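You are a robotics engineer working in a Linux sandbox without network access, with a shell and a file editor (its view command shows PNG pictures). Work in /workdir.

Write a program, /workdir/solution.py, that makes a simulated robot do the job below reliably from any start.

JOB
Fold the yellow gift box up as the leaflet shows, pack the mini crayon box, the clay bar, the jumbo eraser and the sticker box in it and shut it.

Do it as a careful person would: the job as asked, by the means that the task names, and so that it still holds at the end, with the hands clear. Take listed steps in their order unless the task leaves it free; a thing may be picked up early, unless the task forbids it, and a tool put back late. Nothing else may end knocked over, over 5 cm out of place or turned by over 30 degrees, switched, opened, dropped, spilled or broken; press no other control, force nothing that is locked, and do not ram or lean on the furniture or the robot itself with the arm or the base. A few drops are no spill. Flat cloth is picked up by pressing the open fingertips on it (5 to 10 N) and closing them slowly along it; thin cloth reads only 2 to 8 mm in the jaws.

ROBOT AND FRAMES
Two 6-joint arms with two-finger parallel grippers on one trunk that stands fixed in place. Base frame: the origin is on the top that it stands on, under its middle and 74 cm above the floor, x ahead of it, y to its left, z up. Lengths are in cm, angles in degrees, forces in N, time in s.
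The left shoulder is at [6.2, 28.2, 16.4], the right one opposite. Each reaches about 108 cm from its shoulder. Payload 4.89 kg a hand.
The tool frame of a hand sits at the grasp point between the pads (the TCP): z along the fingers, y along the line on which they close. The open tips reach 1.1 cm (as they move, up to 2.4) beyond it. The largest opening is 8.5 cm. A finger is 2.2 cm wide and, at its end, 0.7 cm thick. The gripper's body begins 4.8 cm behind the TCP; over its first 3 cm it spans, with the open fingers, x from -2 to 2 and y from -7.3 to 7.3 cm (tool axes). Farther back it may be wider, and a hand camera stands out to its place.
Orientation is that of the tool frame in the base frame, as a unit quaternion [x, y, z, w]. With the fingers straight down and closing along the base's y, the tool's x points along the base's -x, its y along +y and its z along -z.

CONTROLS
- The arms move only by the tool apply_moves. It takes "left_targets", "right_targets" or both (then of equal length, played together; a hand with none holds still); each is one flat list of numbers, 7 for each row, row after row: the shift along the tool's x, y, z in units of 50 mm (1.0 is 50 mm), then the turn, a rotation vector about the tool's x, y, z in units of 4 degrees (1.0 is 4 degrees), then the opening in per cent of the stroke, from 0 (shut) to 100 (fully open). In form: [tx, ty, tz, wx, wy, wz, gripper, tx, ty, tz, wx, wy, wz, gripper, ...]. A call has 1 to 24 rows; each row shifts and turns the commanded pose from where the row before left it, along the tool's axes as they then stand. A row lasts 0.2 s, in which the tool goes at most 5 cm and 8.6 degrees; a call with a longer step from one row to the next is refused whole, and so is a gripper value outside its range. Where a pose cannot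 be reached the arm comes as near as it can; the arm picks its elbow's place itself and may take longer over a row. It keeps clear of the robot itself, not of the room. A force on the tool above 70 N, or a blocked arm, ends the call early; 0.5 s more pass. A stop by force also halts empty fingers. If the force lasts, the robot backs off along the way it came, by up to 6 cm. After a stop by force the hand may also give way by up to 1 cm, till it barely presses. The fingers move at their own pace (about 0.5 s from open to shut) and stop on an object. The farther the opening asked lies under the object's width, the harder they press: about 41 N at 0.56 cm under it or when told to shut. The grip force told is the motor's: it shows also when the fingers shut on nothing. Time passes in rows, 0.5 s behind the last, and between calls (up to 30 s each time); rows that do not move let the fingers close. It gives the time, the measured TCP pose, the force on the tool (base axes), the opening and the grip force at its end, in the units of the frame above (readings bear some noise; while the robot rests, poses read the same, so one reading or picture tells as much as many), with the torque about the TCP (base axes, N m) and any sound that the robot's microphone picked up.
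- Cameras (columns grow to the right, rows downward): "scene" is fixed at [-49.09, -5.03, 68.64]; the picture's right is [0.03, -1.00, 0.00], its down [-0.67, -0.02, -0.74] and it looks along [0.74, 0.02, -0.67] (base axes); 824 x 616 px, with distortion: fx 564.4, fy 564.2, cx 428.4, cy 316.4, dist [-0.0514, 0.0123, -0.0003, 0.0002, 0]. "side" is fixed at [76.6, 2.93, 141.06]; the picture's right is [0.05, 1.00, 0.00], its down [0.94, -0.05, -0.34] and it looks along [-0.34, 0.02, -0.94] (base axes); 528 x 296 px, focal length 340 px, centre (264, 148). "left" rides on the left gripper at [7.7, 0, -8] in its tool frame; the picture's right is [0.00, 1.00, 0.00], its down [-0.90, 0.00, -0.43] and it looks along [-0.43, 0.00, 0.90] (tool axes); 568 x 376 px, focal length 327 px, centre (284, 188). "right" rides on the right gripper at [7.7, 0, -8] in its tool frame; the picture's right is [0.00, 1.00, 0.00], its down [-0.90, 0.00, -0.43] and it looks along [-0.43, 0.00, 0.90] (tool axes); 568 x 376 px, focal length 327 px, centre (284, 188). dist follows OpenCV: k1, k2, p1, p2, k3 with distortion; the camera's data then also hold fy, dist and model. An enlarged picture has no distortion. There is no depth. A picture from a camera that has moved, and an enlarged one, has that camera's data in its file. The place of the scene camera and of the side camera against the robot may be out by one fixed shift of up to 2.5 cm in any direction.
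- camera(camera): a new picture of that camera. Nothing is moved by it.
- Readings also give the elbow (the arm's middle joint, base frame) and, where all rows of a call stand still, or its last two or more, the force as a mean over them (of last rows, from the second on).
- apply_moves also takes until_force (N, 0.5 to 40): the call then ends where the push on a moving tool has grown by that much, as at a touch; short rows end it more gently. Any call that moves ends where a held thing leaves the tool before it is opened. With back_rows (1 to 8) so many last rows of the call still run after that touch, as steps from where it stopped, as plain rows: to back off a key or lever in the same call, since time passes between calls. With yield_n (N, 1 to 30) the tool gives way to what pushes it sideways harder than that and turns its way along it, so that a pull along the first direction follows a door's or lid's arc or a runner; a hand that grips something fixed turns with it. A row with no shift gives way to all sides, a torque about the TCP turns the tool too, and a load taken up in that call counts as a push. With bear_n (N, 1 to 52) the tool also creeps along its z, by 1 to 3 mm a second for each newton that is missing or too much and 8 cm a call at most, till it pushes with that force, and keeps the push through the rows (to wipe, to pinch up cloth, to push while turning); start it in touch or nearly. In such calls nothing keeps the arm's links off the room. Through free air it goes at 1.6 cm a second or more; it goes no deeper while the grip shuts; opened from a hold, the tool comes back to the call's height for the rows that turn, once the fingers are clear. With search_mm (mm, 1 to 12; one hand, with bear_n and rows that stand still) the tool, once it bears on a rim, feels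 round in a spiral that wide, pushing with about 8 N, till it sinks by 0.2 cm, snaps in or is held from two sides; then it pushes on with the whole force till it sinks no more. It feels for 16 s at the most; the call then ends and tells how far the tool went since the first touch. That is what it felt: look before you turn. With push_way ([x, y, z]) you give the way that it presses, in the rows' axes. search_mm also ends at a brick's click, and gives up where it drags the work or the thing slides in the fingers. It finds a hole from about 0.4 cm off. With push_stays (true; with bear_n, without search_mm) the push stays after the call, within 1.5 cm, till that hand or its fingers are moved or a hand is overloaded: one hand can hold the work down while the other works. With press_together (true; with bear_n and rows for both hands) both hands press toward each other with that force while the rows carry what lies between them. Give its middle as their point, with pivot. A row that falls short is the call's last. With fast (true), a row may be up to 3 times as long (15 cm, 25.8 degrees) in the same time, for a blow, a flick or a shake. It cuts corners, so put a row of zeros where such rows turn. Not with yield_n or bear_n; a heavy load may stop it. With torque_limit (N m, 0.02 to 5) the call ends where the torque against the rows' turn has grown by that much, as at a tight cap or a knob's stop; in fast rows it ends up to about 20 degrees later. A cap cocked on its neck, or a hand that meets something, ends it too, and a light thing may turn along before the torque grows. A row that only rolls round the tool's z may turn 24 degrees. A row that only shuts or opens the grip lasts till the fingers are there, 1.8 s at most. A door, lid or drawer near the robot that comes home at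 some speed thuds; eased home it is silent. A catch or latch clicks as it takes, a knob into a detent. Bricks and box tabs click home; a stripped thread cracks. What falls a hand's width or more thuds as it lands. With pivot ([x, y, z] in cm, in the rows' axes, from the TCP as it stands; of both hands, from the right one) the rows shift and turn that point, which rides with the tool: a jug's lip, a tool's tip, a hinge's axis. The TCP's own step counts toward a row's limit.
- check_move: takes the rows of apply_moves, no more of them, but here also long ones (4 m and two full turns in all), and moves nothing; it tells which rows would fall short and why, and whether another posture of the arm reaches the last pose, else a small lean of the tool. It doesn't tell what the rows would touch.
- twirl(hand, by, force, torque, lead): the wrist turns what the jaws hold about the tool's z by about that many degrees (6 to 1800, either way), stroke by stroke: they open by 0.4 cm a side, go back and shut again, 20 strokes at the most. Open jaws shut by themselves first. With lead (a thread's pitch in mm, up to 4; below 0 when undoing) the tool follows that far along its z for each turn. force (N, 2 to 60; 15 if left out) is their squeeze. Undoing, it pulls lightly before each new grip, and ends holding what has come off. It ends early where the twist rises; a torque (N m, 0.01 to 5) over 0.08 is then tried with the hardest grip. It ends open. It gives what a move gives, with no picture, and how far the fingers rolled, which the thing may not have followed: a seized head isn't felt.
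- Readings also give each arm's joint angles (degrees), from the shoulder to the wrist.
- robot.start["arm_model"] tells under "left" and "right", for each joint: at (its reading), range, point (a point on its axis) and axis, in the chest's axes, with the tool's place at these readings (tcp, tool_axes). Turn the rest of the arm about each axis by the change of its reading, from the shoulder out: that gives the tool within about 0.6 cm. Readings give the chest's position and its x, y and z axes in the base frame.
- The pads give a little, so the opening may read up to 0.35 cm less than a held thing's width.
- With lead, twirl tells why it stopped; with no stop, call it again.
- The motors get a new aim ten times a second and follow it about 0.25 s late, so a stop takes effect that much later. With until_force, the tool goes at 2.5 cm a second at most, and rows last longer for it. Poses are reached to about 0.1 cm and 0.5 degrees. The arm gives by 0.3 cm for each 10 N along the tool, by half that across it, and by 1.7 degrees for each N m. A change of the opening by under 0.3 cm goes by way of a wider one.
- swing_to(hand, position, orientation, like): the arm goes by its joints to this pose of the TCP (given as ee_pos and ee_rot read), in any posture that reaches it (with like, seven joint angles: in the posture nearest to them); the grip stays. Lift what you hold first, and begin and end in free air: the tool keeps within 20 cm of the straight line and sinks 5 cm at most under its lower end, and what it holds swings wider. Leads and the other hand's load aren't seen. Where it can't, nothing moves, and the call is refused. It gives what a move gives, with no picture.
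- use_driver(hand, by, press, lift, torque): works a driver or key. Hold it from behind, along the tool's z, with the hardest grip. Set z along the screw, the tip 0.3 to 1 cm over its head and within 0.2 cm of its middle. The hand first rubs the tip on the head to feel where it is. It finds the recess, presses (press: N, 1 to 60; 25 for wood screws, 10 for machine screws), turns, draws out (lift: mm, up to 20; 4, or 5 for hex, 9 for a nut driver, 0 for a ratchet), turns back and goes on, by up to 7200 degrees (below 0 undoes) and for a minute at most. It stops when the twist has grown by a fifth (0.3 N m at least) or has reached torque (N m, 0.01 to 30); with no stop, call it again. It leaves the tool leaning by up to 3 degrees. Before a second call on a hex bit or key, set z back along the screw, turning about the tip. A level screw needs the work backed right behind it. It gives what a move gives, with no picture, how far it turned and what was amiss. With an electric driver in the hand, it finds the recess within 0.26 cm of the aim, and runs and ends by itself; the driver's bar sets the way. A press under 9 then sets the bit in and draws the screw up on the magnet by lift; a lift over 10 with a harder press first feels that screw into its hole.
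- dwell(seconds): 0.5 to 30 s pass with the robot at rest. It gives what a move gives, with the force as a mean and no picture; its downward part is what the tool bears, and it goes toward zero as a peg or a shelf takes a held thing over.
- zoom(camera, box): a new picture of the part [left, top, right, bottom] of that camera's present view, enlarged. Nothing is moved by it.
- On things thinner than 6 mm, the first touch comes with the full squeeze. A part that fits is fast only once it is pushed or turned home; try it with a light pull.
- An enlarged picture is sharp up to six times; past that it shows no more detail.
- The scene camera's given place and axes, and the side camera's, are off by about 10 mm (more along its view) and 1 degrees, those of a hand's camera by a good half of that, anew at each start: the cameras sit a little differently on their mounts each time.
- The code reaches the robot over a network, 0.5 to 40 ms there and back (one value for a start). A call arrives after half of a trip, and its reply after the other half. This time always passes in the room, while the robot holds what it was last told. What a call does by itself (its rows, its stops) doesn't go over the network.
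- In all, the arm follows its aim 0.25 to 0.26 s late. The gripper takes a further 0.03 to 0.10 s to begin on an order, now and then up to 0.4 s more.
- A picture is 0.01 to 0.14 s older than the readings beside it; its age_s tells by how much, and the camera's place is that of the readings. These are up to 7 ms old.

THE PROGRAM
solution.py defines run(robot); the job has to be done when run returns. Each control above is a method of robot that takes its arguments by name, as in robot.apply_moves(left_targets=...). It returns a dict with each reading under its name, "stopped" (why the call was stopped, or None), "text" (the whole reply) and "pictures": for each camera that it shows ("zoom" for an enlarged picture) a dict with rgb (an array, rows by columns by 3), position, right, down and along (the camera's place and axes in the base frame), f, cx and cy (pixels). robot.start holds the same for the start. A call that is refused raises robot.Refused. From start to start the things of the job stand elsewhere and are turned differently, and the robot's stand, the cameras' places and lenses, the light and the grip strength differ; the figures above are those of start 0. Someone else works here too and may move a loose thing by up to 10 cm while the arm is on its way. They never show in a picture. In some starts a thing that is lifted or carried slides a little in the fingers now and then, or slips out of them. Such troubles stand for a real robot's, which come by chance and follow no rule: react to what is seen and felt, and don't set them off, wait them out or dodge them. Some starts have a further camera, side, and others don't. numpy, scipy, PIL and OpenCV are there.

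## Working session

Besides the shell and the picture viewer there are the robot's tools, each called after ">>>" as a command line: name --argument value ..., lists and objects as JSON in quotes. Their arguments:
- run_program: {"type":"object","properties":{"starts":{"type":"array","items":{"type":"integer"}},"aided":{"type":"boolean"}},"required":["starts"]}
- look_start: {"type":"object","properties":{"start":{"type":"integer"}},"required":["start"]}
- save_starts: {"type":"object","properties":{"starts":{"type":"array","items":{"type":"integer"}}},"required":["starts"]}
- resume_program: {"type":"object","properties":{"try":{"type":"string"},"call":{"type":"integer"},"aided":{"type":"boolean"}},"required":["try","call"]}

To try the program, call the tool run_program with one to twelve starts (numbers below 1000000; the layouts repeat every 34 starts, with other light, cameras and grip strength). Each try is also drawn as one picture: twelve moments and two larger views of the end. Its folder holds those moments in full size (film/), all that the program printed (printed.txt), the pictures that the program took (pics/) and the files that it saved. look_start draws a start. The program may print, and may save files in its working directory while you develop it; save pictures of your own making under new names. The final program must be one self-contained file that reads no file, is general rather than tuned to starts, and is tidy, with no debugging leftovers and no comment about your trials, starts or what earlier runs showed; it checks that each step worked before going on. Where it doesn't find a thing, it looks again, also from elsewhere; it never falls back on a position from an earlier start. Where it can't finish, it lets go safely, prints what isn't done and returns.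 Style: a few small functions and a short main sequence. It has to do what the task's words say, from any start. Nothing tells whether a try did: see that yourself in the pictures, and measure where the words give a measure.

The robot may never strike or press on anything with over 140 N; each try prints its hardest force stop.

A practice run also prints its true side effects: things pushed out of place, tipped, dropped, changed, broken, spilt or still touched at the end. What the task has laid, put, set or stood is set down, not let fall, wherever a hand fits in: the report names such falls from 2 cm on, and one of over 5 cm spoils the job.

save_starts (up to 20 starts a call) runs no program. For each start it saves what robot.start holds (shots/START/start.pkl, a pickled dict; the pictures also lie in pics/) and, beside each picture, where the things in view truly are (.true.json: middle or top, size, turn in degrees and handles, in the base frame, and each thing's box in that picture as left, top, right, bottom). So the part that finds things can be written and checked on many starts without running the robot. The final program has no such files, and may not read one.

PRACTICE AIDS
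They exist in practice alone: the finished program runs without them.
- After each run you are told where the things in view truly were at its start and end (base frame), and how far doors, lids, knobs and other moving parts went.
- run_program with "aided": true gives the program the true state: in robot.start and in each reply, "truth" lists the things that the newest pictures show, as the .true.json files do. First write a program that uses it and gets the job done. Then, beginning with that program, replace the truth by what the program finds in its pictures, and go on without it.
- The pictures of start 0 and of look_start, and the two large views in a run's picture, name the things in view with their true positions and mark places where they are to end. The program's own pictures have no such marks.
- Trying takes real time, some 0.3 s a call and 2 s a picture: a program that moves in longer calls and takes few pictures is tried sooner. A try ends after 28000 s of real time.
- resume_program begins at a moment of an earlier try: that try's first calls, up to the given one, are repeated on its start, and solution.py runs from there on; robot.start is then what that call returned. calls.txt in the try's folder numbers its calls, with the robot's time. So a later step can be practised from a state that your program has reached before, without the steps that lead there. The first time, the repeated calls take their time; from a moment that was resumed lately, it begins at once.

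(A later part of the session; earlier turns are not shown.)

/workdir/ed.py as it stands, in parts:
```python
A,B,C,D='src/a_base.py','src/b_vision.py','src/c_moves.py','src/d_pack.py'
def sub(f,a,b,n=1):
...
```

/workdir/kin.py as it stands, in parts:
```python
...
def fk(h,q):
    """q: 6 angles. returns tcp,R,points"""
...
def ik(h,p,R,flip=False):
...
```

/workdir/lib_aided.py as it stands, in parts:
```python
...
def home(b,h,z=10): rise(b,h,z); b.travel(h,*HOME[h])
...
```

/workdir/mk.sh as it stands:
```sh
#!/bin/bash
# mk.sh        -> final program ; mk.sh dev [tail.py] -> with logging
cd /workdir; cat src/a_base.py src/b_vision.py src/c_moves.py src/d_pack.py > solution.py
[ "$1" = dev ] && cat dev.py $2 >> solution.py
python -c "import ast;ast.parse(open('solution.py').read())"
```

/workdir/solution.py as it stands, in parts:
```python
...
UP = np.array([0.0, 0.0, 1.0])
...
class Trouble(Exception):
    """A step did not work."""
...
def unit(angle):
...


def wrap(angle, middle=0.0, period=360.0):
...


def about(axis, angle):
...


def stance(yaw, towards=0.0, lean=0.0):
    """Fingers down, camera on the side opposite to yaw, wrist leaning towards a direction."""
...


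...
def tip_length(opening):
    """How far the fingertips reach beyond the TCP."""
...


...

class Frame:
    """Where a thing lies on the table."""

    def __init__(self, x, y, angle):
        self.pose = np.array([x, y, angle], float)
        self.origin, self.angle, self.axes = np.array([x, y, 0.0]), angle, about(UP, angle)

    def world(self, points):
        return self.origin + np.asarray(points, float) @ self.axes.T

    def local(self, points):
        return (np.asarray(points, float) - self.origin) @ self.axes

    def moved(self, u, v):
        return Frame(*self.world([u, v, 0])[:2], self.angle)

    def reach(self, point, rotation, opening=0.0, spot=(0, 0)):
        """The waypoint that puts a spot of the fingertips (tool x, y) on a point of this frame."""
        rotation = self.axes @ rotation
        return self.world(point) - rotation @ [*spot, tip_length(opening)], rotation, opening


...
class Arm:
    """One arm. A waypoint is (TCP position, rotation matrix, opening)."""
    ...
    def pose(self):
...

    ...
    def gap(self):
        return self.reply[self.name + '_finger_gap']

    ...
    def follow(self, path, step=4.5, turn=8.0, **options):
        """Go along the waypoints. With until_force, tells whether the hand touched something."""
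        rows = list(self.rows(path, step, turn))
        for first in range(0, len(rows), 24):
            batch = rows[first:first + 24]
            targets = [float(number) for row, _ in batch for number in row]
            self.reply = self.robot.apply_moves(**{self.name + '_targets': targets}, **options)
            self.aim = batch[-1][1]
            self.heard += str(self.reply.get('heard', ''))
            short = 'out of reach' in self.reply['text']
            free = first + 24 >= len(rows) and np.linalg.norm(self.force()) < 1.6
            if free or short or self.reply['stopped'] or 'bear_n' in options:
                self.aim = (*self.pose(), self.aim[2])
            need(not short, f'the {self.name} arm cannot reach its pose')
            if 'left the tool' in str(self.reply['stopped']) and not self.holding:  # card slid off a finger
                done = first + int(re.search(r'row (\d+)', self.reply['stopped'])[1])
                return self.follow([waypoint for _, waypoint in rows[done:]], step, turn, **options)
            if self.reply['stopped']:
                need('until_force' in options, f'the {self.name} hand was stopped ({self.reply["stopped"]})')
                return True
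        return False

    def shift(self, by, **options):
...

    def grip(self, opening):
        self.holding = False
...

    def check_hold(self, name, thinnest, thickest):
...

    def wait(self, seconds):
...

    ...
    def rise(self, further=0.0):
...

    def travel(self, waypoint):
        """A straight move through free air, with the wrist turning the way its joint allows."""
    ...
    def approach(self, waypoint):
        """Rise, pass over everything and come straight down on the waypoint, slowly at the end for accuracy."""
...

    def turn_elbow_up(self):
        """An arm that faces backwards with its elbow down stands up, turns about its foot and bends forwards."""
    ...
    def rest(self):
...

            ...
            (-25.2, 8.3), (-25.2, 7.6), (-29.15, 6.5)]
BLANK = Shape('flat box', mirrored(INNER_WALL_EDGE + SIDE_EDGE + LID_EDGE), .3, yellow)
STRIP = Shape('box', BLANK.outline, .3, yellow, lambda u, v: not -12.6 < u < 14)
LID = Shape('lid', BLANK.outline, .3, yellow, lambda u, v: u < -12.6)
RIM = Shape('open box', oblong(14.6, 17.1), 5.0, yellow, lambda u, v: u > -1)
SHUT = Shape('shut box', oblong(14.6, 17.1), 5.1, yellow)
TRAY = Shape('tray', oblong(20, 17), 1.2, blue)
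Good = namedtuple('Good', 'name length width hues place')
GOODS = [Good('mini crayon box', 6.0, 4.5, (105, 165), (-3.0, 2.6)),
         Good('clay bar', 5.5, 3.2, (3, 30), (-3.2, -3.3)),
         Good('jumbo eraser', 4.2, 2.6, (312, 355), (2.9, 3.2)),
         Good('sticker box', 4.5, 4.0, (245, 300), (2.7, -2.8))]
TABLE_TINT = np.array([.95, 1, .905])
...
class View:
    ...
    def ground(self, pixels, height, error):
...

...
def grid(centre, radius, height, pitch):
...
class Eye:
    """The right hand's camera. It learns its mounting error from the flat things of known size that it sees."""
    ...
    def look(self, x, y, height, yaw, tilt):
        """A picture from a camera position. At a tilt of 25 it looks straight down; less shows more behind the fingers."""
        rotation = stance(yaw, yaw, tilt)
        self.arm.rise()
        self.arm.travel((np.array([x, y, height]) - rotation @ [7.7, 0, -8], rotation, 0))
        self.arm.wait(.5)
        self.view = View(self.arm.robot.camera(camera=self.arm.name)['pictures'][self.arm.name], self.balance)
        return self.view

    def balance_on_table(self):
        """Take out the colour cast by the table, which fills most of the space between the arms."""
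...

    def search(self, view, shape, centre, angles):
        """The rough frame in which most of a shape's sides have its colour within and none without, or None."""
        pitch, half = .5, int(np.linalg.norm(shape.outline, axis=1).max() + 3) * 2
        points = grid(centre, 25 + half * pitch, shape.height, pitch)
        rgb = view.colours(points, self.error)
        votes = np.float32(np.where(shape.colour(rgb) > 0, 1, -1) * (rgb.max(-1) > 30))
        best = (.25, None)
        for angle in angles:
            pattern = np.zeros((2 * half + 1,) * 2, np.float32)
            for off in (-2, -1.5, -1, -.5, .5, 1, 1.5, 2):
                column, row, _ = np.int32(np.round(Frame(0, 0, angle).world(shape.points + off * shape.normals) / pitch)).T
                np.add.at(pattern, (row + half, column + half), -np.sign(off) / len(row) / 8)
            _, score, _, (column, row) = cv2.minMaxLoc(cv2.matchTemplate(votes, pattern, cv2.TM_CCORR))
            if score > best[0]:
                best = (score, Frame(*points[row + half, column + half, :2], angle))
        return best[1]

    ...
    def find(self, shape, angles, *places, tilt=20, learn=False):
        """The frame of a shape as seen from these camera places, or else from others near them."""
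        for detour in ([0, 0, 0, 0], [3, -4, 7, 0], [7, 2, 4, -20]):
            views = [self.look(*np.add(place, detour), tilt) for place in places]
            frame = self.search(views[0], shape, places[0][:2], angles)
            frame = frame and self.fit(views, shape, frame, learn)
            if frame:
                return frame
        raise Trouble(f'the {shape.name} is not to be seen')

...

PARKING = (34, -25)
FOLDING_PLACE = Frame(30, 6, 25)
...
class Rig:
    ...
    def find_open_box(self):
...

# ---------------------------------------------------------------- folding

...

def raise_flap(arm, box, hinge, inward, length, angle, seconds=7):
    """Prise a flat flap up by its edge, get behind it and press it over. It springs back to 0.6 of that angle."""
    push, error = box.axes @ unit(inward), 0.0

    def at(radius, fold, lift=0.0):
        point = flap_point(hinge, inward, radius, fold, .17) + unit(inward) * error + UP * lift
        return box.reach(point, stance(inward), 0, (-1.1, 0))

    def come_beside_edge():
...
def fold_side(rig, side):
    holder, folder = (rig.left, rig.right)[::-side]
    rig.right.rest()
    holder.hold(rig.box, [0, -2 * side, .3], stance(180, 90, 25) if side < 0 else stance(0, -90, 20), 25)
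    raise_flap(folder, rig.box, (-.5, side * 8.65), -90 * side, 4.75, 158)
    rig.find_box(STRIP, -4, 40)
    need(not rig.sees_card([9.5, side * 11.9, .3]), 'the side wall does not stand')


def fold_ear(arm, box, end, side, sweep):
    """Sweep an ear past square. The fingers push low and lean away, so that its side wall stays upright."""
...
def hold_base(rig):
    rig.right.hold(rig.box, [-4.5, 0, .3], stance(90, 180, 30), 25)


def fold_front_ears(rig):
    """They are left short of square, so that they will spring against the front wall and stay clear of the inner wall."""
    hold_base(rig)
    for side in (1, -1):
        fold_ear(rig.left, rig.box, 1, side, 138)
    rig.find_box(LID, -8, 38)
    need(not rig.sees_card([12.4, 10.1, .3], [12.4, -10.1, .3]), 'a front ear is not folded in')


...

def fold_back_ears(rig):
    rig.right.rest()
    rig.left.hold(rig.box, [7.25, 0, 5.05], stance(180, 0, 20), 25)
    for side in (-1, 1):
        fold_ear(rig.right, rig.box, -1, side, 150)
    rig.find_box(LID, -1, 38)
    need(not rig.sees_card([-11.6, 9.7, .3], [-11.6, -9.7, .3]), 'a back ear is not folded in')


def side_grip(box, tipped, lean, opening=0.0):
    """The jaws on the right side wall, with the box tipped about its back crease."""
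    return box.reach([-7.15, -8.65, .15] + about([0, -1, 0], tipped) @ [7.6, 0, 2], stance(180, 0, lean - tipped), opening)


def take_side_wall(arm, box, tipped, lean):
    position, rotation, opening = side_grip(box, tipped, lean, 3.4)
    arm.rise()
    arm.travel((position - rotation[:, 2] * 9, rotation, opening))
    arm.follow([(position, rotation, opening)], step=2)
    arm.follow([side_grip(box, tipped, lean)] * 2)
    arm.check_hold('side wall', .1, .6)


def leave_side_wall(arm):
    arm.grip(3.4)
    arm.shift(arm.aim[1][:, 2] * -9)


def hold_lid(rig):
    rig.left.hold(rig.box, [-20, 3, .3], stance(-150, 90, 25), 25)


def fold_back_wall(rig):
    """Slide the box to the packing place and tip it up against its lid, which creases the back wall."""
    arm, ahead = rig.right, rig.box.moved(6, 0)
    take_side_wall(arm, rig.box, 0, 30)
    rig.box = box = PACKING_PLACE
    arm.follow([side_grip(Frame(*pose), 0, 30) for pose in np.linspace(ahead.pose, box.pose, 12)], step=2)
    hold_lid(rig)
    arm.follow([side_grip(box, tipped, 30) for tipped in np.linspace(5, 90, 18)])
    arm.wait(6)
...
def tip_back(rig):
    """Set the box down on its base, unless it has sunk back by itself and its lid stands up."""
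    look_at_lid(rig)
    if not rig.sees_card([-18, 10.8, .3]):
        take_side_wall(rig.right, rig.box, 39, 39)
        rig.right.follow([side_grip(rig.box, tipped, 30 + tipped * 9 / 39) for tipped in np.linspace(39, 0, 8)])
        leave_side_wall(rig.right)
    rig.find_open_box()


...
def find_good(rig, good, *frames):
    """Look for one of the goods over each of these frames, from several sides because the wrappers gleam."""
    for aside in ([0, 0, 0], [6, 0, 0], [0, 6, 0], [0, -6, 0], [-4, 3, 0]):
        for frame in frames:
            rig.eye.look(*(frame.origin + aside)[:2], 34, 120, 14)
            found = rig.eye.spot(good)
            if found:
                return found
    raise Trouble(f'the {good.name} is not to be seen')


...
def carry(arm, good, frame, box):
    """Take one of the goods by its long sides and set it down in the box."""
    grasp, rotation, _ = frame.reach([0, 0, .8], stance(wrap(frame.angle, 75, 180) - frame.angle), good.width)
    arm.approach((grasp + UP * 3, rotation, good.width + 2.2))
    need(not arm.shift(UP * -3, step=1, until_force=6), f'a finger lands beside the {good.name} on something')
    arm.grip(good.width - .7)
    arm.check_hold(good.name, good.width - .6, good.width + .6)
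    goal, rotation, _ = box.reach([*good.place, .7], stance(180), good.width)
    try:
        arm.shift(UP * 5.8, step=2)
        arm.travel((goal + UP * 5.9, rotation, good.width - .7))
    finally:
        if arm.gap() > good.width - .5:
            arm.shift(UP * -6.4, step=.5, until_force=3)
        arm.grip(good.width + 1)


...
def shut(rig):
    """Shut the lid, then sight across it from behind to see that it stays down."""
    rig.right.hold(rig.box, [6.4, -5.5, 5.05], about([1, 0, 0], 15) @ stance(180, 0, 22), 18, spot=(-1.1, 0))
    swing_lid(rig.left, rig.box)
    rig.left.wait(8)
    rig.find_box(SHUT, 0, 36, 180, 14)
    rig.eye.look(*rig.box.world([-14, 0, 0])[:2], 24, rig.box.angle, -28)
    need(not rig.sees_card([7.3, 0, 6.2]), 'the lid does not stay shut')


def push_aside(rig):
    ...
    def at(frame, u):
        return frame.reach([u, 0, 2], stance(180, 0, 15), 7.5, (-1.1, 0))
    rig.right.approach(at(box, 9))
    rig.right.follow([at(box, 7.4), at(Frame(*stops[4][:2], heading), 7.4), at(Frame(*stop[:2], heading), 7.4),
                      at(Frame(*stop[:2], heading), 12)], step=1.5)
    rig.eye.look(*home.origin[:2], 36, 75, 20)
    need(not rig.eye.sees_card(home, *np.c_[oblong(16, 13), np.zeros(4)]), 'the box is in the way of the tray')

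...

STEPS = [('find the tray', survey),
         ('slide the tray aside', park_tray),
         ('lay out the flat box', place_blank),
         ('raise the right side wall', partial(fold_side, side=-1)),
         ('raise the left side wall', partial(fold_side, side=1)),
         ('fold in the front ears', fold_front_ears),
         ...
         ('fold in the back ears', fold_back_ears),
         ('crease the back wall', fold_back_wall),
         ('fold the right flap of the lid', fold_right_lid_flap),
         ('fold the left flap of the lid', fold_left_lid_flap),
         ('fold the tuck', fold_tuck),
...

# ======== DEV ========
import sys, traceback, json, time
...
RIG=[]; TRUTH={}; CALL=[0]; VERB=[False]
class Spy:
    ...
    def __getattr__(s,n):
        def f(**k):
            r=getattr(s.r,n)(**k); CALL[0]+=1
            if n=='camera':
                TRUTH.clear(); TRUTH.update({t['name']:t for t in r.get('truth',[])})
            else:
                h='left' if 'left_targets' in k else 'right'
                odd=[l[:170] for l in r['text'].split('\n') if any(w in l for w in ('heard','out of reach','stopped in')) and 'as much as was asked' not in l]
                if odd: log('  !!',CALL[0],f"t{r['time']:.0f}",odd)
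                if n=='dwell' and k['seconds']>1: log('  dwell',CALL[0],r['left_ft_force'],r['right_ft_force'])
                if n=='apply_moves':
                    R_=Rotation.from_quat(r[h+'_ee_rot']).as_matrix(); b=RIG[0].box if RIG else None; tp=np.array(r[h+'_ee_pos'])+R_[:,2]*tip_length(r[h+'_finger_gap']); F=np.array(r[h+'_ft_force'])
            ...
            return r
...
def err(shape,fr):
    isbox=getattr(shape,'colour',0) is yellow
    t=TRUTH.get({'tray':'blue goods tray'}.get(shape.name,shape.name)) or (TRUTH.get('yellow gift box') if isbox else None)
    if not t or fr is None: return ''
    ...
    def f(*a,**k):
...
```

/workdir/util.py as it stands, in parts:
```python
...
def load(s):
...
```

View /tmp/a.png

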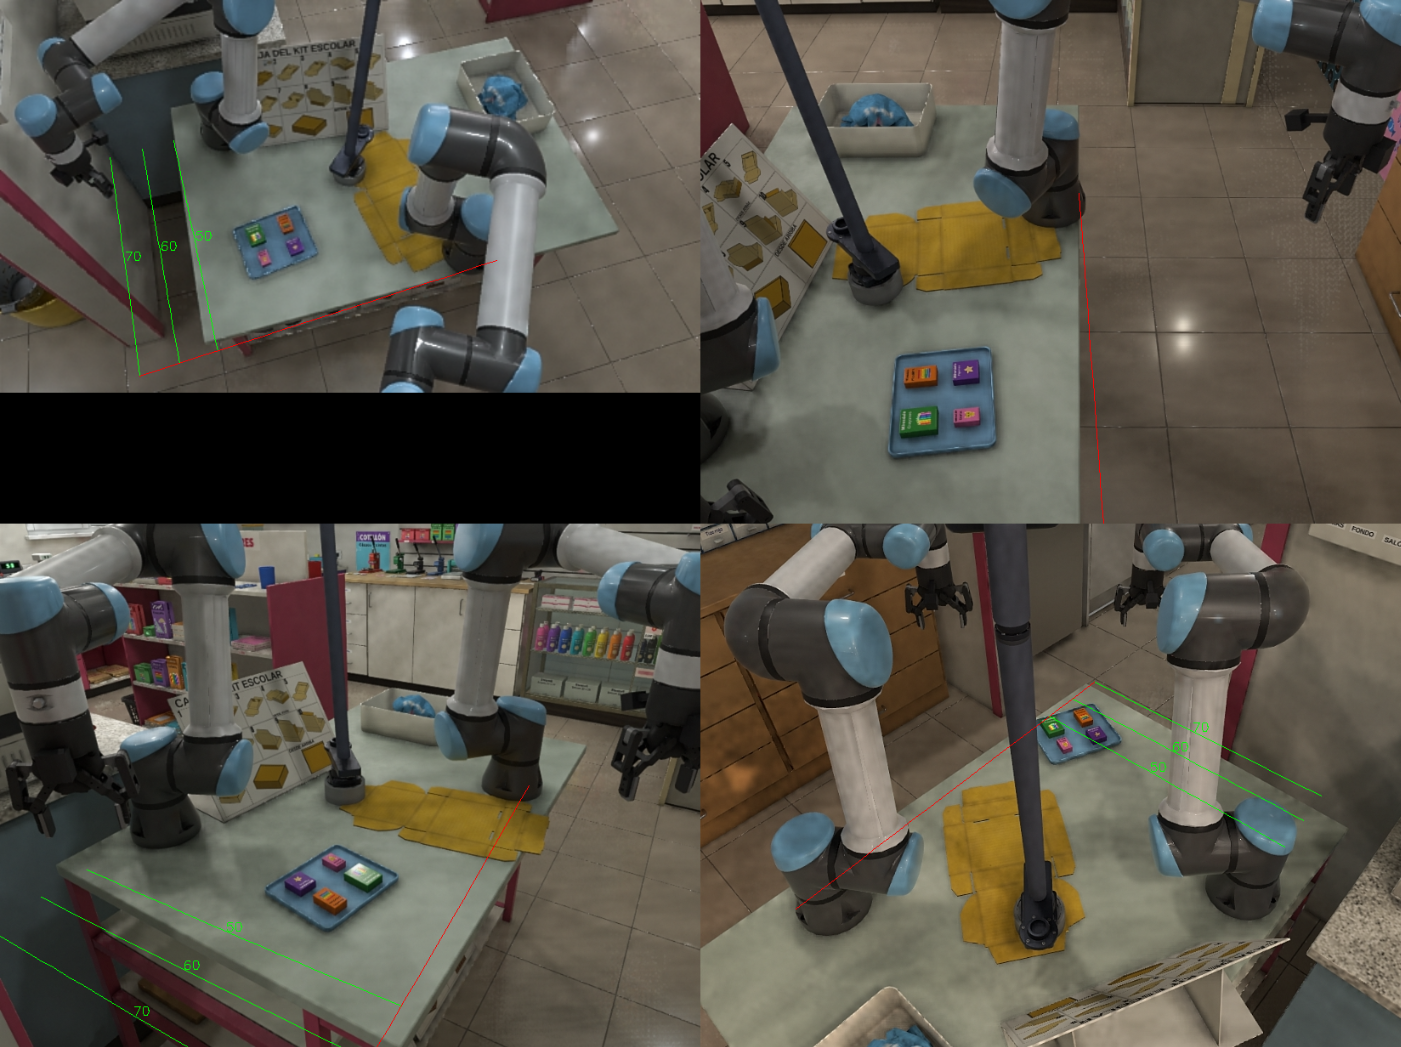

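```bash
cd /workdir && cat ed.py && python - <<'P'
from ed import *
# ---- vision
sub(B,'''        rotation = stance(yaw, yaw, tilt)
        self.arm.rise()
        self.arm.travel((np.array([x, y, height]) - rotation @ [7.7, 0, -8], rotation, 0))
''','''        rotation = stance(yaw, yaw, tilt)
        position = np.array([x, y, height]) - rotation @ [7.7, 0, -8]
        self.arm.rise()
        self.arm.travel((clear_of_leaflet(position, rotation), rotation, 0))
''')
sub(B,'''    def search(self, view, shape, centre, angles):''','''    def search(self, view, shape, angles):''')
sub(B,'''        points = grid(centre, 25 + half * pitch, shape.height, pitch)
''','''        centre = view.ground(np.array([[view.picture['cx'], view.picture['cy']]]), 0, self.error)[0]
        points = grid(centre, 28 + half * pitch, shape.height, pitch)
''')
sub(B,"self.search(views[0], shape, places[0][:2], angles)","self.search(views[0], shape, angles)")
sub(B,"([0, 0, 0, 0], [3, -4, 7, 0], [7, 2, 4, -20])","([0, 0, 0, 0], [3, -4, 7, 0], [7, 2, 4, 20])")
sub(B,"(-3.0, 2.6))","(-3.0, 2.2))"); sub(B,"(-3.2, -3.3))","(-3.2, -3.6))"); sub(B,"(2.9, 3.2))","(2.7, 2.8))"); sub(B,"(2.7, -2.8))","(2.6, -3.0))")
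sub(A,'''class Frame:''','''def clear_of_leaflet(position, rotation):
    """The nearest place for the right hand at which its shoulder, swinging backwards, spares the leaflet."""
    wrist = position - rotation[:, 2] * 24.2 - [6, -42, 0]
    return position - unit(120) * max(wrist @ unit(120) - 13.4, 0)


class Frame:''')
sub(A,'''    def moved(self, u, v):
        return Frame(*self.world([u, v, 0])[:2], self.angle)
''','''    def towards(self, other):
        """The frames on the way to another one."""
        return [Frame(*pose) for pose in np.linspace(self.pose, other.pose, 10)]
''')
s=open(C).read()
a=s.index('PARKING = '); b=s.index('# ---------------------------------------------------------------- folding')
s=s[:a]+'''PARKING = Frame(33, -28.2, 4)
FOLDING_PLACE = Frame(41, -.5, 12)
PACKING_PLACE = Frame(45, -2, 4)
FINISHING_PLACE = np.array([7, 19, 0])
PIVOT = np.array([-13, 0, 0])
KEEP_AWAY = [(0, 0, 14), (-3.7, 47.6, 30)]  # the camera post and the left arm's foot: x, y, radius


class Rig:
    """Both arms, the eye, and where the box and the tray were last seen."""

    def __init__(self, robot):
        self.left = Arm(robot, 'left', -40, (np.array([44, 30, 22]), stance(-60), 0))
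        self.right = Arm(robot, 'right', 30, (np.array([39, -34, 30]), stance(10), 0))
        self.eye = Eye(self.right)
        self.tray = Frame(41, -7, PARKING.angle)
        self.box = self.tray_home = self.last_look = None

    def keep_above(self, height):
        self.left.headroom = self.right.headroom = height

    def clear_view(self):
        self.right.rise()
        self.left.rest()

    def find_tray(self, height=38, yaws=(15,), learn=False):
        self.clear_view()
        places = [(*self.tray.origin[:2], height, yaw) for yaw in yaws]
        self.tray = self.eye.find(TRAY, self.tray.angle + np.arange(-88, 92, 4), *places, learn=learn)

    def find_box(self, shape, over, aside=0, tilt=20):
        """Find the box anew from above a point of it."""
        self.last_look = (shape, over, aside, tilt)
        self.clear_view()
        place = (*self.box.world([over, aside, 0])[:2], 39, self.box.angle - 90)
        self.box = self.eye.find(shape, self.box.angle + np.arange(-56, 57, 4), place, tilt=tilt)

    def find_by_rim(self, shape):
        self.find_box(shape, 0, -3.5, 17)

    def sees_card(self, *points):
        return self.eye.sees_card(self.box, *points)


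def survey(rig):
    rig.left.turn_elbow_up()
    rig.left.rest()
    rig.right.turn_elbow_up()
    rig.eye.look(*rig.tray.origin[:2], 48, 45, 20)
    rig.eye.balance_on_table()
    rig.find_tray(48, (45,))
    rig.find_tray(yaws=(-125, 15), learn=True)


def slide_tray(rig, goal):
    """Pinch the tray's rim and slide it to a frame. Its own place is where it was first taken."""
    rig.find_tray()
    rig.right.rest()
    arm, tray = rig.left, rig.tray

    def on_rim(frame, above=0.0, opening=0.0):
        return frame.reach([0, 8.3, .65 + above], stance(0), opening)
    arm.approach(on_rim(tray, 1.2, 2.4))
    need(not arm.follow([on_rim(tray, 0, 2.4)], step=.5, until_force=12), 'a finger lands on the tray')
    arm.grip(0)
    arm.check_hold('rim of the tray', .12, .6)
    rig.tray, rig.tray_home = goal, rig.tray_home or tray
    halfway = Frame(*(tray.origin + goal.origin)[:2] / 2, rig.tray_home.angle)
    arm.follow([on_rim(frame, .03) for frame in tray.towards(halfway) + halfway.towards(goal)], step=2, turn=5)
    arm.grip(2.4)
    rig.find_tray()
    need(np.linalg.norm(goal.origin - rig.tray.origin) < 1.5 and abs(goal.angle - rig.tray.angle) < 8,
         'the tray is not where it was put')


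def drag_blank(arm, box, way, turn):
    """Drag the flat box with the fingertips, from a point that leaves them room to slip and helps it turn."""
    distance = np.linalg.norm(way)
    heading = way @ box.axes / distance

    def merit(choice):
        point, length = choice
        x, y, _ = box.world(point)
        crowding = max(radius - np.hypot(max(x - x0, 0), y - y0) for x0, y0, radius in KEEP_AWAY)
        room = min(cv2.pointPolygonTest(np.float32(BLANK.outline), tuple(end[:2]), True)
                   for end in (point, point + heading * length * .55))
        lever = point - [-4, 0, 0]
        return (length - 10 * max(crowding, 0) - 10 * max(1.8 - room, 0) - .1 * np.linalg.norm(lever)
                - .3 * abs(np.cross(lever, heading)[2] - turn / 3))
    point, length = max(((np.array([u, v, .3]), min(length, distance))
                         for u in range(-24, 16) for v in range(-11, 12) for length in (4, 8, 12)), key=merit)
    arm.hold(box, point, stance(-120 - box.angle, -30 - box.angle, 25), 12)
    arm.shift(way / distance * length * 1.25, step=1, bear_n=12, push_way=list(arm.aim[1].T @ -UP))


def turn_blank(arm, box, by):
    """Push the side edge of the inner wall round; the flat box turns about the back wall."""
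    side = np.sign(by)

    def at(angle, v, z):
        point = PIVOT + about(UP, angle) @ ([15.3, -side * v, z] - PIVOT)
        return box.reach(point, stance(angle, angle + 90 * side, 15), 0, (0, .42 * side))
    arm.approach(at(0, 9.7, .9))
    over_table = arm.follow([at(0, 9.7, -.4)], step=.2, until_force=3)
    arm.follow([at(angle, 8.15, -.07 if over_table else -.4) for angle in np.linspace(0, by, int(abs(by) / 2) + 2)])
    arm.follow([at(by, 9, .3)])


def find_blank(rig, near):
    """Look from as far to the left as the camera may go, tilted towards a point."""
    rig.clear_view()
    tilt = np.clip(18 + (near - [30, 3, 0]) @ unit(135), 10, 45)
    return rig.eye.find(BLANK, range(-150, 210, 4), (30, 3, 48, -45), tilt=tilt)


def place_blank(rig):
    """Bring the flat box to where both hands get at all its flaps. It turns at some distance from the tray."""
    rig.keep_above(3)
    box = find_blank(rig, np.array([8, 18, 0]))
    for _ in range(14):
        turn = FOLDING_PLACE.angle - box.angle
        way = FOLDING_PLACE.world(PIVOT) - box.world(PIVOT) + [0, max(.16 * turn, -.08 * turn), 0]
        if abs(turn) <= 4 and np.linalg.norm(way) <= 1.5:
            rig.keep_above(9)
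            places = [(*box.world([u, 0, 0])[:2], 42, box.angle + yaw) for u, yaw in ((-8, -140), (-2, -20))]
            rig.box = rig.eye.find(BLANK, [box.angle], *places, learn=True)
            return
        rig.right.rest()
        if abs(turn) > 4 and np.linalg.norm(way) < 4:
            turn_blank(rig.left, box, np.clip(turn * 1.1, -40, 40))
        else:
            drag_blank(rig.left, box, way, turn)
        box = find_blank(rig, box.world([-6, 0, 0]))
    raise Trouble('the flat box does not come to the folding place')


'''+s[b:]
a=s.index('def fold_back_ears'); 
s=s[:a]+'''def fold_back_ears(rig):
    rig.right.hold(rig.box, [7, -2, 5.05], stance(90, 0, 20), 25)
    for side in (-1, 1):
        fold_ear(rig.left, rig.box, -1, side, 150)
    rig.find_box(LID, -1)
    need(not rig.sees_card([-11.6, 9.7, .3], [-11.6, -9.7, .3]), 'a back ear is not folded in')


def side_grip(box, tipped, lean, opening=0.0):
    """The jaws on the left side wall, with the box tipped about its back crease."""
    return box.reach([-7.15, 8.65, .15] + about([0, -1, 0], tipped) @ [7.6, 0, 2], stance(180, 0, lean - tipped), opening)


def take_side_wall(rig, tipped, lean):
    arm, (position, rotation, opening) = rig.left, side_grip(rig.box, tipped, lean, 3.4)
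    rig.right.rest()
    arm.rise()
    arm.travel((position - rotation[:, 2] * 9, rotation, opening))
    arm.follow([(position, rotation, opening)], step=2)
    arm.follow([(position, rotation, 0)] * 2)
    arm.check_hold('side wall', .1, .6)


def leave_side_wall(arm):
    arm.grip(3.4)
    arm.shift(arm.aim[1][:, 2] * -9)


def hold_lid(rig, side):
    """Press on the lid with the left (1) or the right (-1) hand."""
    holder = rig.left if side > 0 else rig.right
    holder.hold(rig.box, [-19, 2 * side, .3], stance(-150 * side, 90 * side, 25), 28)


def fold_back_wall(rig):
    """Slide the box to the packing place and tip it up against its lid, which creases the back wall."""
    take_side_wall(rig, 0, 30)
    arm, way, rig.box = rig.left, rig.box.towards(PACKING_PLACE), PACKING_PLACE
    arm.follow([side_grip(frame, 0, 30) for frame in way], step=2)
    hold_lid(rig, -1)
    arm.follow([side_grip(rig.box, tipped, 30) for tipped in np.linspace(5, 90, 18)])
    arm.wait(6)
    arm.follow([side_grip(rig.box, tipped, 30) for tipped in np.linspace(85, 50, 8)])
    leave_side_wall(arm)
    rig.keep_above(17)
    rig.find_box(LID, -16)
    need(rig.sees_card([-.5, -8, 12]), 'the back wall is not creased')


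def look_at_lid(rig):
    rig.last_look = None
    rig.clear_view()
    rig.eye.look(*rig.box.world([-22, 0, 0])[:2], 40, rig.box.angle - 45, 14)


def fold_lid_flap(rig, side):
    rig.right.rest()
    hold_lid(rig, -side)
    raise_flap(rig.left if side > 0 else rig.right, rig.box, (-19, 8.2 * side), -90 * side, 3.9, 160)
    look_at_lid(rig)
    need(not rig.sees_card([-20, 10.6 * side, .3]), 'the flap does not stand')


def fold_tuck(rig):
    """The tuck stays short of square, for its spring holds the lid shut."""
    rig.right.hold(rig.box, [-16.5, -2.5, .3], stance(30, -60, 25), 30)
    raise_flap(rig.left, rig.box, (-25.2, 3.5), 0, 3.9, 108, camera_ahead=True)
    look_at_lid(rig)
    need(not rig.sees_card([-28.5, 0, .3]), 'the tuck does not stand')


def tip_back(rig):
    """Set the box down on its base, unless it has sunk back by itself and its lid stands up."""
    look_at_lid(rig)
    if not rig.sees_card([-18, 10.8, .3]):
        take_side_wall(rig, 39, 39)
        rig.left.follow([side_grip(rig.box, tipped, 30 + tipped * 9 / 39) for tipped in np.linspace(39, 0, 8)])
        leave_side_wall(rig.left)
    rig.find_by_rim(RIM)
'''
s=s.replace("rig.find_box(STRIP, -4, 40)","rig.find_box(STRIP, -4)").replace("rig.find_box(LID, -8, 38)","rig.find_box(LID, -8)")
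open(C,'w').write(s)
sub(C,'''length, angle, seconds=7):''','''length, angle, seconds=7, camera_ahead=False):''')
sub(C,'''        return box.reach(point, stance(inward), 0, (-1.1, 0))
''','''        rotation = stance(inward + 180 * camera_ahead, inward + 180, max(fold - 84, 0) / 6)
        return box.reach(point, rotation, 0, (1.1 if camera_ahead else -1.1, 0))
''')
sub(C,"rig.right.hold(rig.box, [-4.5, 0, .3], stance(90, 180, 30), 25)","rig.right.hold(rig.box, [-4.5, 1, .3], stance(0, -125, 28), 25)")
# ---- packing
sub(D,"34, 120, 14)","34, 0, 14)")
sub(D,'''    grasp, rotation, _ = frame.reach([0, 0, .8], stance(wrap(frame.angle, 75, 180) - frame.angle), good.width)
''','''    frame = Frame(*frame.origin[:2], wrap(frame.angle, box.angle, 180))
    grasp, rotation, _ = frame.reach([0, 0, .95], stance(0, 0, 15), good.width)
''')
sub(D,"box.reach([*good.place, .7], stance(180), good.width)","box.reach([*good.place, .85], stance(0, 0, 15), good.width)")
sub(D,"    rig.find_open_box()\n","    rig.find_by_rim(RIM)\n")
sub(D,"stance(180, 0, 22), 18","stance(170, 0, 22), 18")
sub(D,'''    rig.find_box(SHUT, 0, 36, 180, 14)
    rig.eye.look(*rig.box.world([-14, 0, 0])[:2], 24, rig.box.angle, -28)''','''    rig.find_by_rim(SHUT)
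    rig.eye.look(*rig.box.world([-14, -8, 0])[:2], 24, rig.box.angle + 15, -28)''')
sub(D,'''        return frame.reach([u, 0, 2], stance(180, 0, 15), 7.5, (-1.1, 0))
    rig.right.approach(at(box, 9))
    rig.right.follow([at(box, 7.4), at(Frame(*stops[4][:2], heading), 7.4), at(Frame(*stop[:2], heading), 7.4),
                      at(Frame(*stop[:2], heading), 12)], step=1.5)
    rig.eye.look(*home.origin[:2], 36, 75, 20)
''','''        return frame.reach([u, 0, 2], stance(0, 0, 15), 7.5, (1.1, 0))
    rig.right.rest()
    rig.left.approach(at(box, 9))
    rig.left.follow([at(box, 7.4), at(Frame(*stops[4][:2], heading), 7.4), at(Frame(*stop[:2], heading), 7.4),
                     at(Frame(*stop[:2], heading), 12)], step=1.5)
    rig.clear_view()
    rig.eye.look(*home.origin[:2], 38, 15, 20)
''')
sub(D,"('slide the tray aside', park_tray)","('slide the tray aside', partial(slide_tray, goal=PARKING))")
sub(D,"fold_right_lid_flap)","partial(fold_lid_flap, side=-1))"); sub(D,"fold_left_lid_flap)","partial(fold_lid_flap, side=1))")
P
./mk.sh; cat > dry.py <<'P'
"""kinematic dry run: python dry.py [layouts]"""
import sys,numpy as np
from util import load
import kin
from scipy.spatial.transform import Rotation as Rot
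from scipy.spatial import cKDTree
exec(open('solution.py').read().split('# ======== DEV')[0])
def boxpts(x,y,z,p=1.1):
    g=[np.linspace(a,b,max(2,int(abs(b-a)/p)+1)) for a,b in (x,y,z)]; return np.stack(np.meshgrid(*g),-1).reshape(-1,3)
def hand(op):
    L=tip_length(op); P=[]
    for b in np.arange(0,13,.8):
        w=np.interp(b,[0,3.8,5,8,10,13],[op/2+.45,op/2+1.3,op/2+2.4,5+op/4,6.3+op/8,5]); t=np.interp(b,[0,4,6,13],[1.1,1.1,1.9,2])
        P+= [[x,y,L-b] for x in (-t,0,t) for y in (-w,-w/2,w/2,w)]
    for b in np.arange(9.5,21,1.2): P+=[[4.4*np.cos(a),4.4*np.sin(a),2.4-b] for a in np.arange(0,6.28,.4)]
    return np.vstack([P,boxpts((7,11.4),(-2.2,2.2),(-5.6,-10.6)),boxpts((4,7),(-1,1),(-9,-11)),boxpts((-3.5,-6.4),(-2,2),(-9.3,-14.1))])
HC={}
def links(P):
    b,sh,e0,e1,w1,w2,w3,fl,tcp=P; o=(sh-b)/13.8; out=[]
    for a,c,r in ((b-[0,0,16],b,6.5),(b,b+15.8*o,6),(sh,e0,5),(e0+2*o,e1,5.8),(e1,w1,4),(w1,w2+2*o,4.3),(w2-(w3-w2)*.3,w3,4.2),(w3-(fl-w3)*.4,fl,4.2)):
        n=int(np.linalg.norm(c-a)/2)+2; out.append(np.c_[np.linspace(a,c,n),np.full(n,r)])
    return out
class Fake:
    Refused=KeyError
    def __init__(s,d): s.start=d; s.r=dict(d,text='',stopped=None); s.stat={}; s.step=''; s.geo={}; [s.geom(h) for h in ('left','right')]
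    def geom(s,h):
        p=np.array(s.r[h+'_ee_pos']); R=Rot.from_quat(s.r[h+'_ee_rot']).as_matrix(); q=kin.ik(h,p,R); op=round(s.r[h+'_finger_gap'])
        if q is None: s.note('UNREACH '+h,1); return None
        if op not in HC: HC[op]=hand(op)
        s.geo[h]=(p+HC[op]@R.T,links(kin.fk(h,q)[2])); return q
    def note(s,k,v,low=False):
        d=s.stat.setdefault(s.step,{}); d[k]=(min if low else max)(d.get(k,v),v)
    def apply_moves(s,**k):
        h='left' if 'left_targets' in k else 'right'; o='right' if h=='left' else 'left'; s.r=dict(s.r,stopped=None); s.note('rows',0); 
        for row in np.reshape(k[h+'_targets'],(-1,7)):
            R=Rot.from_quat(s.r[h+'_ee_rot']); p=s.r[h+'_ee_pos']+R.apply(row[:3]*5); R=R*Rot.from_rotvec(row[3:6]*4,degrees=True)
            s.r.update({h+'_ee_pos':p,h+'_ee_rot':R.as_quat(),h+'_finger_gap':row[6]*.085}); q=s.geom(h); s.stat[s.step]['rows']+=1
            if q is None: continue
            H,Lk=s.geo[h]; A=np.vstack([np.c_[H,np.zeros(len(H))],*Lk[2:]]); Ho,Lo=s.geo[o]; B=np.vstack([np.c_[Ho,np.zeros(len(Ho))],*Lo])
            s.note(h[0]+'q1',q[0]); s.note('q6',abs(q[5])); s.note('q3',q[2]); s.note('q3lo',q[2],1)
            s.note('pole',(np.hypot(A[:,0],A[:,1])-A[:,3]-np.where(A[:,2]<9,5.5,2.5)).min(),1); s.note('smax',(A[:,0]*.743-A[:,1]*.669+A[:,3]).max())
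            from scipy.spatial.distance import cdist
            if np.linalg.norm(p-s.r[o+'_ee_pos'])<60: s.note('arms',(cdist(A[:,:3],B[:,:3])-A[:,3:]-B[:,3]).min(),1)
            O=np.vstack(Lk[:3]+Lk[4:5]); s.note('self',(cdist(H,O[:,:3])-O[:,3]).min(),1)
            if 'until_force' in k and p[2]+R.apply([0,0,2.39])[2]<FLOOR[0]: s.r['stopped']='x'; break
        return s.r
    def dwell(s,**k): return s.r
    def camera(s,**k): return {'pictures':{'right':None}}
FLOOR=[.45]
def need(*a): pass
View=lambda *a:None
Eye.balance_on_table=lambda s:None
def dry(n,steps=None):
    d,T=load(n); t=T.get('blue goods tray'); g=[T[k.name] for k in GOODS if k.name in T]
    c=t['centre'] if t else np.mean([k['centre'] for k in g],0); yaw=(t or g[0])['yaw']; b=T['yellow gift box']
    W=dict(tray=Frame(c[0],c[1],wrap(yaw,4,180)),box=Frame(*b['centre'][:2],b['yaw']-90)); f=Fake(d); rig=Rig(f)
    def find(s,shape,angles,*places,tilt=20,learn=False):
        for p in places: s.look(*p,tilt)
        return (rig.tray if rig.tray_home else W['tray']) if shape is TRAY else rig.box or W['box']
    Eye.find=find; Eye.sees_card=lambda *a:False; Arm.turn_elbow_up=lambda s:None
    Eye.spot=lambda s,g:Frame(*PARKING.world([4.5*(-1)**GOODS.index(g),3.8*(-1)**(GOODS.index(g)//2),0])[:2],4)
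    def drag(arm,box,way,turn,_=drag_blank0):
        _(arm,box,way,turn); W['box']=Frame(*(box.origin+way*min(1,12/np.linalg.norm(way)))[:2],box.angle)
    def turn(arm,box,by,_=turn_blank0):
        _(arm,box,by); a=box.angle+by/1.1; W['box']=Frame(*(box.world(PIVOT)-about(UP,a)@PIVOT)[:2],a)
    globals().update(drag_blank=drag,turn_blank=turn); rig.left.heard='click'
    _h=Arm.hold
    for name,st in STEPS:
        if steps and not any(k in name for k in steps):
            if name=='lay out the flat box': rig.box=FOLDING_PLACE
            if name=='crease the back wall': rig.box=PACKING_PLACE
            continue
        f.step=name; st(rig)
    return f.stat,W
drag_blank0,turn_blank0=drag_blank,turn_blank
_hold=Arm.hold
def hold(s,fr,pt,*a,**k): FLOOR[0]=pt[2]+.1; _hold(s,fr,pt,*a,**k); FLOOR[0]=.45
Arm.hold=hold
show=lambda d:' '.join(f'{k} {v:.0f}' if k not in('arms','pole') else f'{k} {v:.1f}' for k,v in sorted(d.items()))
if len(sys.argv)<2:
    for k,d in dry(0)[0].items(): print(f'{k[:30]:30}',show(d))
else:
    from multiprocessing import Pool
    def one(n):
        S,W=dry(n,['tray','flat box','push']); o={}
        for k,d in S.items():
            if k=='find the tray': d={a:b for a,b in d.items() if a not in('smax','rq1')}
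            for a,v in d.items(): o[a]=(min if a in('q3lo','pole','arms','self') else max)(o.get(a,v),v)
        return f"{n} tray {W['tray'].pose.round(0)} "+show(o)
    print('\n'.join(Pool(6).map(one,range(34))))
P
time python dry.py
```

```text
A,B,C,D='src/a_base.py','src/b_vision.py','src/c_moves.py','src/d_pack.py'
def sub(f,a,b,n=1):
    s=open(f).read(); assert s.count(a)>=1,(f,a); open(f,'w').write(s.replace(a,b) if n==0 else s.replace(a,b,n))
find the tray                  arms 23.7 lq1 -1 pole 15.6 q3 121 q3lo 64 q6 136 rows 62 rq1 30 self 9 smax 73
slide the tray aside           arms 4.9 lq1 55 pole 6.2 q3 121 q3lo 74 q6 62 rows 68 rq1 19 self 9 smax 62
lay out the flat box           arms 16.6 lq1 38 pole 12.6 q3 139 q3lo 77 q6 159 rows 280 rq1 30 self 8 smax 58
raise the right side wall      arms 3.7 lq1 25 pole 16.5 q3 133 q3lo 83 q6 140 rows 187 rq1 25 self 9 smax 58
raise the left side wall       arms 2.9 lq1 28 pole 16.5 q3 136 q3lo 110 q6 101 rows 156 rq1 24 self 9 smax 58
fold in the front ears         arms 0.9 lq1 42 pole 11.2 q3 138 q3lo 73 q6 153 rows 149 rq1 30 self 8 smax 56
raise the front wall           arms 0.4 lq1 37 pole 14.2 q3 138 q3lo 75 q6 144 rows 208 rq1 30 self 8 smax 53
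lock the inner wall            arms 1.6 lq1 33 pole 14.4 q3 138 q3lo 72 q6 102 rows 169 rq1 30 self 8 smax 59
fold in the back ears          arms -4.6 lq1 55 pole 7.3 q3 144 q3lo 81 q6 100 rows 161 rq1 28 self 8 smax 55
crease the back wall           arms 2.2 lq1 60 pole 3.1 q3 150 q3lo 98 q6 158 rows 166 rq1 29 self 5 smax 58
fold the right flap of the lid arms 3.2 lq1 40 pole 14.1 q3 149 q3lo 109 q6 103 rows 188 rq1 32 self 9 smax 58
fold the left flap of the lid  arms 3.2 lq1 42 pole 13.5 q3 150 q3lo 109 q6 123 rows 189 rq1 30 self 9 smax 58
fold the tuck                  arms 1.3 lq1 62 pole 3.2 q3 139 q3lo 109 q6 120 rows 173 rq1 30 self 9 smax 47
tip the box back               arms 24.7 lq1 29 pole 16.2 q3 121 q3lo 80 q6 159 rows 76 rq1 30 self 9 smax 58
pack the mini crayon box       arms 17.0 pole 14.7 q3 133 q3lo 93 q6 101 rows 55 rq1 32 self 9 smax 58
pack the clay bar              arms 22.9 pole 16.1 q3 144 q3lo 99 q6 101 rows 56 rq1 27 self 9 smax 58
pack the jumbo eraser          arms 16.5 pole 15.3 q3 136 q3lo 84 q6 101 rows 57 rq1 30 self 9 smax 59
pack the sticker box           arms 22.0 pole 16.5 q3 148 q3lo 90 q6 101 rows 58 rq1 25 self 6 smax 58
shut the lid                   arms 0.4 lq1 63 pole 3.1 q3 130 q3lo 83 q6 165 rows 185 rq1 30 self 5 smax 65
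push the box aside             arms 21.7 lq1 36 pole 13.7 q3 129 q3lo 73 q6 62 rows 67 rq1 25 self 9 smax 62
slide the tray back            arms 4.2 lq1 55 pole 6.2 q3 121 q3lo 74 q6 62 rows 78 rq1 19 self 9 smax 62
real	0m9.999s
user	0m7.200s
sys	0m2.883s
```

```bash
cd /workdir && python - <<'P'
s=open('dry.py').read()
s=s.replace("""<60: s.note('arms',(cdist(A[:,:3],B[:,:3])-A[:,3:]-B[:,3]).min(),1)""","""<60:
                M=cdist(A[:,:3],B[:,:3])-A[:,3:]-B[:,3]; i,j=np.unravel_index(M.argmin(),M.shape)
                if M.min()<s.stat[s.step].get('arms',99) and RIG[0].box: WH[s.step]=(h,RIG[0].box.local(p).round(0),RIG[0].box.local(A[i,:3]).round(0),A[i,3],B[j,3])
                s.note('arms',M.min(),1)""")
s=s.replace("FLOOR=[.45]\n","FLOOR=[.45];WH={};RIG=[0]\n").replace("rig=Rig(f)\n","rig=RIG[0]=Rig(f)\n")
s=s.replace("print(f'{k[:30]:30}',show(d))","print(f'{k[:22]:22}',show(d),*(WH[k] if d.get('arms',9)<2.5 else ()))")
open('dry.py','w').write(s)
P
python dry.py | sed -n '6,9p;13p;19p'; echo old hold; sed -i 's/\[-4.5, 1, .3\], stance(0, -125, 28)/[-4.5, 0, .3], stance(90, 180, 30)/' solution.py; python dry.py | sed -n 6,8p; ./mk.sh
```

```text
fold in the front ears arms 0.9 lq1 42 pole 11.2 q3 138 q3lo 73 q6 153 rows 149 rq1 30 self 8 smax 56 left [ 5. -5.  3.] [ 0. -3. 13.] 0.0 0.0
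raise the front wall   arms 0.4 lq1 37 pole 14.2 q3 138 q3lo 75 q6 144 rows 208 rq1 30 self 8 smax 53 right [-4.  0.  7.] [-1. -2. 19.] 0.0 0.0
lock the inner wall    arms 1.6 lq1 33 pole 14.4 q3 138 q3lo 72 q6 102 rows 169 rq1 30 self 8 smax 59 right [ 3. -4. 11.] [ 5. -4. 12.] 0.0 0.0
fold in the back ears  arms -4.6 lq1 55 pole 7.3 q3 144 q3lo 81 q6 100 rows 161 rq1 28 self 8 smax 55 left [ -9. -13.   9.] [ 1. -3. 34.] 4.3 4.2
fold the tuck          arms 1.3 lq1 62 pole 3.2 q3 139 q3lo 109 q6 120 rows 173 rq1 30 self 9 smax 47 left [-26.   4.   5.] [-16.   1.  11.] 0.0 0.0
shut the lid           arms 0.4 lq1 63 pole 3.1 q3 130 q3lo 83 q6 165 rows 185 rq1 30 self 5 smax 65 left [5. 4. 9.] [11. -3. 18.] 0.0 0.0
old hold
fold in the front ears arms 4.1 lq1 42 pole 11.2 q3 136 q3lo 73 q6 153 rows 173 rq1 46 self 7 smax 56
raise the front wall   arms 2.5 lq1 37 pole 11.8 q3 136 q3lo 75 q6 144 rows 232 rq1 46 self 7 smax 53 right [-5.  0. 11.] [-4.  0. 19.] 0.0 0.0
lock the inner wall    arms 0.9 lq1 33 pole 11.8 q3 136 q3lo 72 q6 102 rows 174 rq1 46 self 7 smax 59 right [ 3. -4. 11.] [ 5. -4. 15.] 0.0 0.0
```

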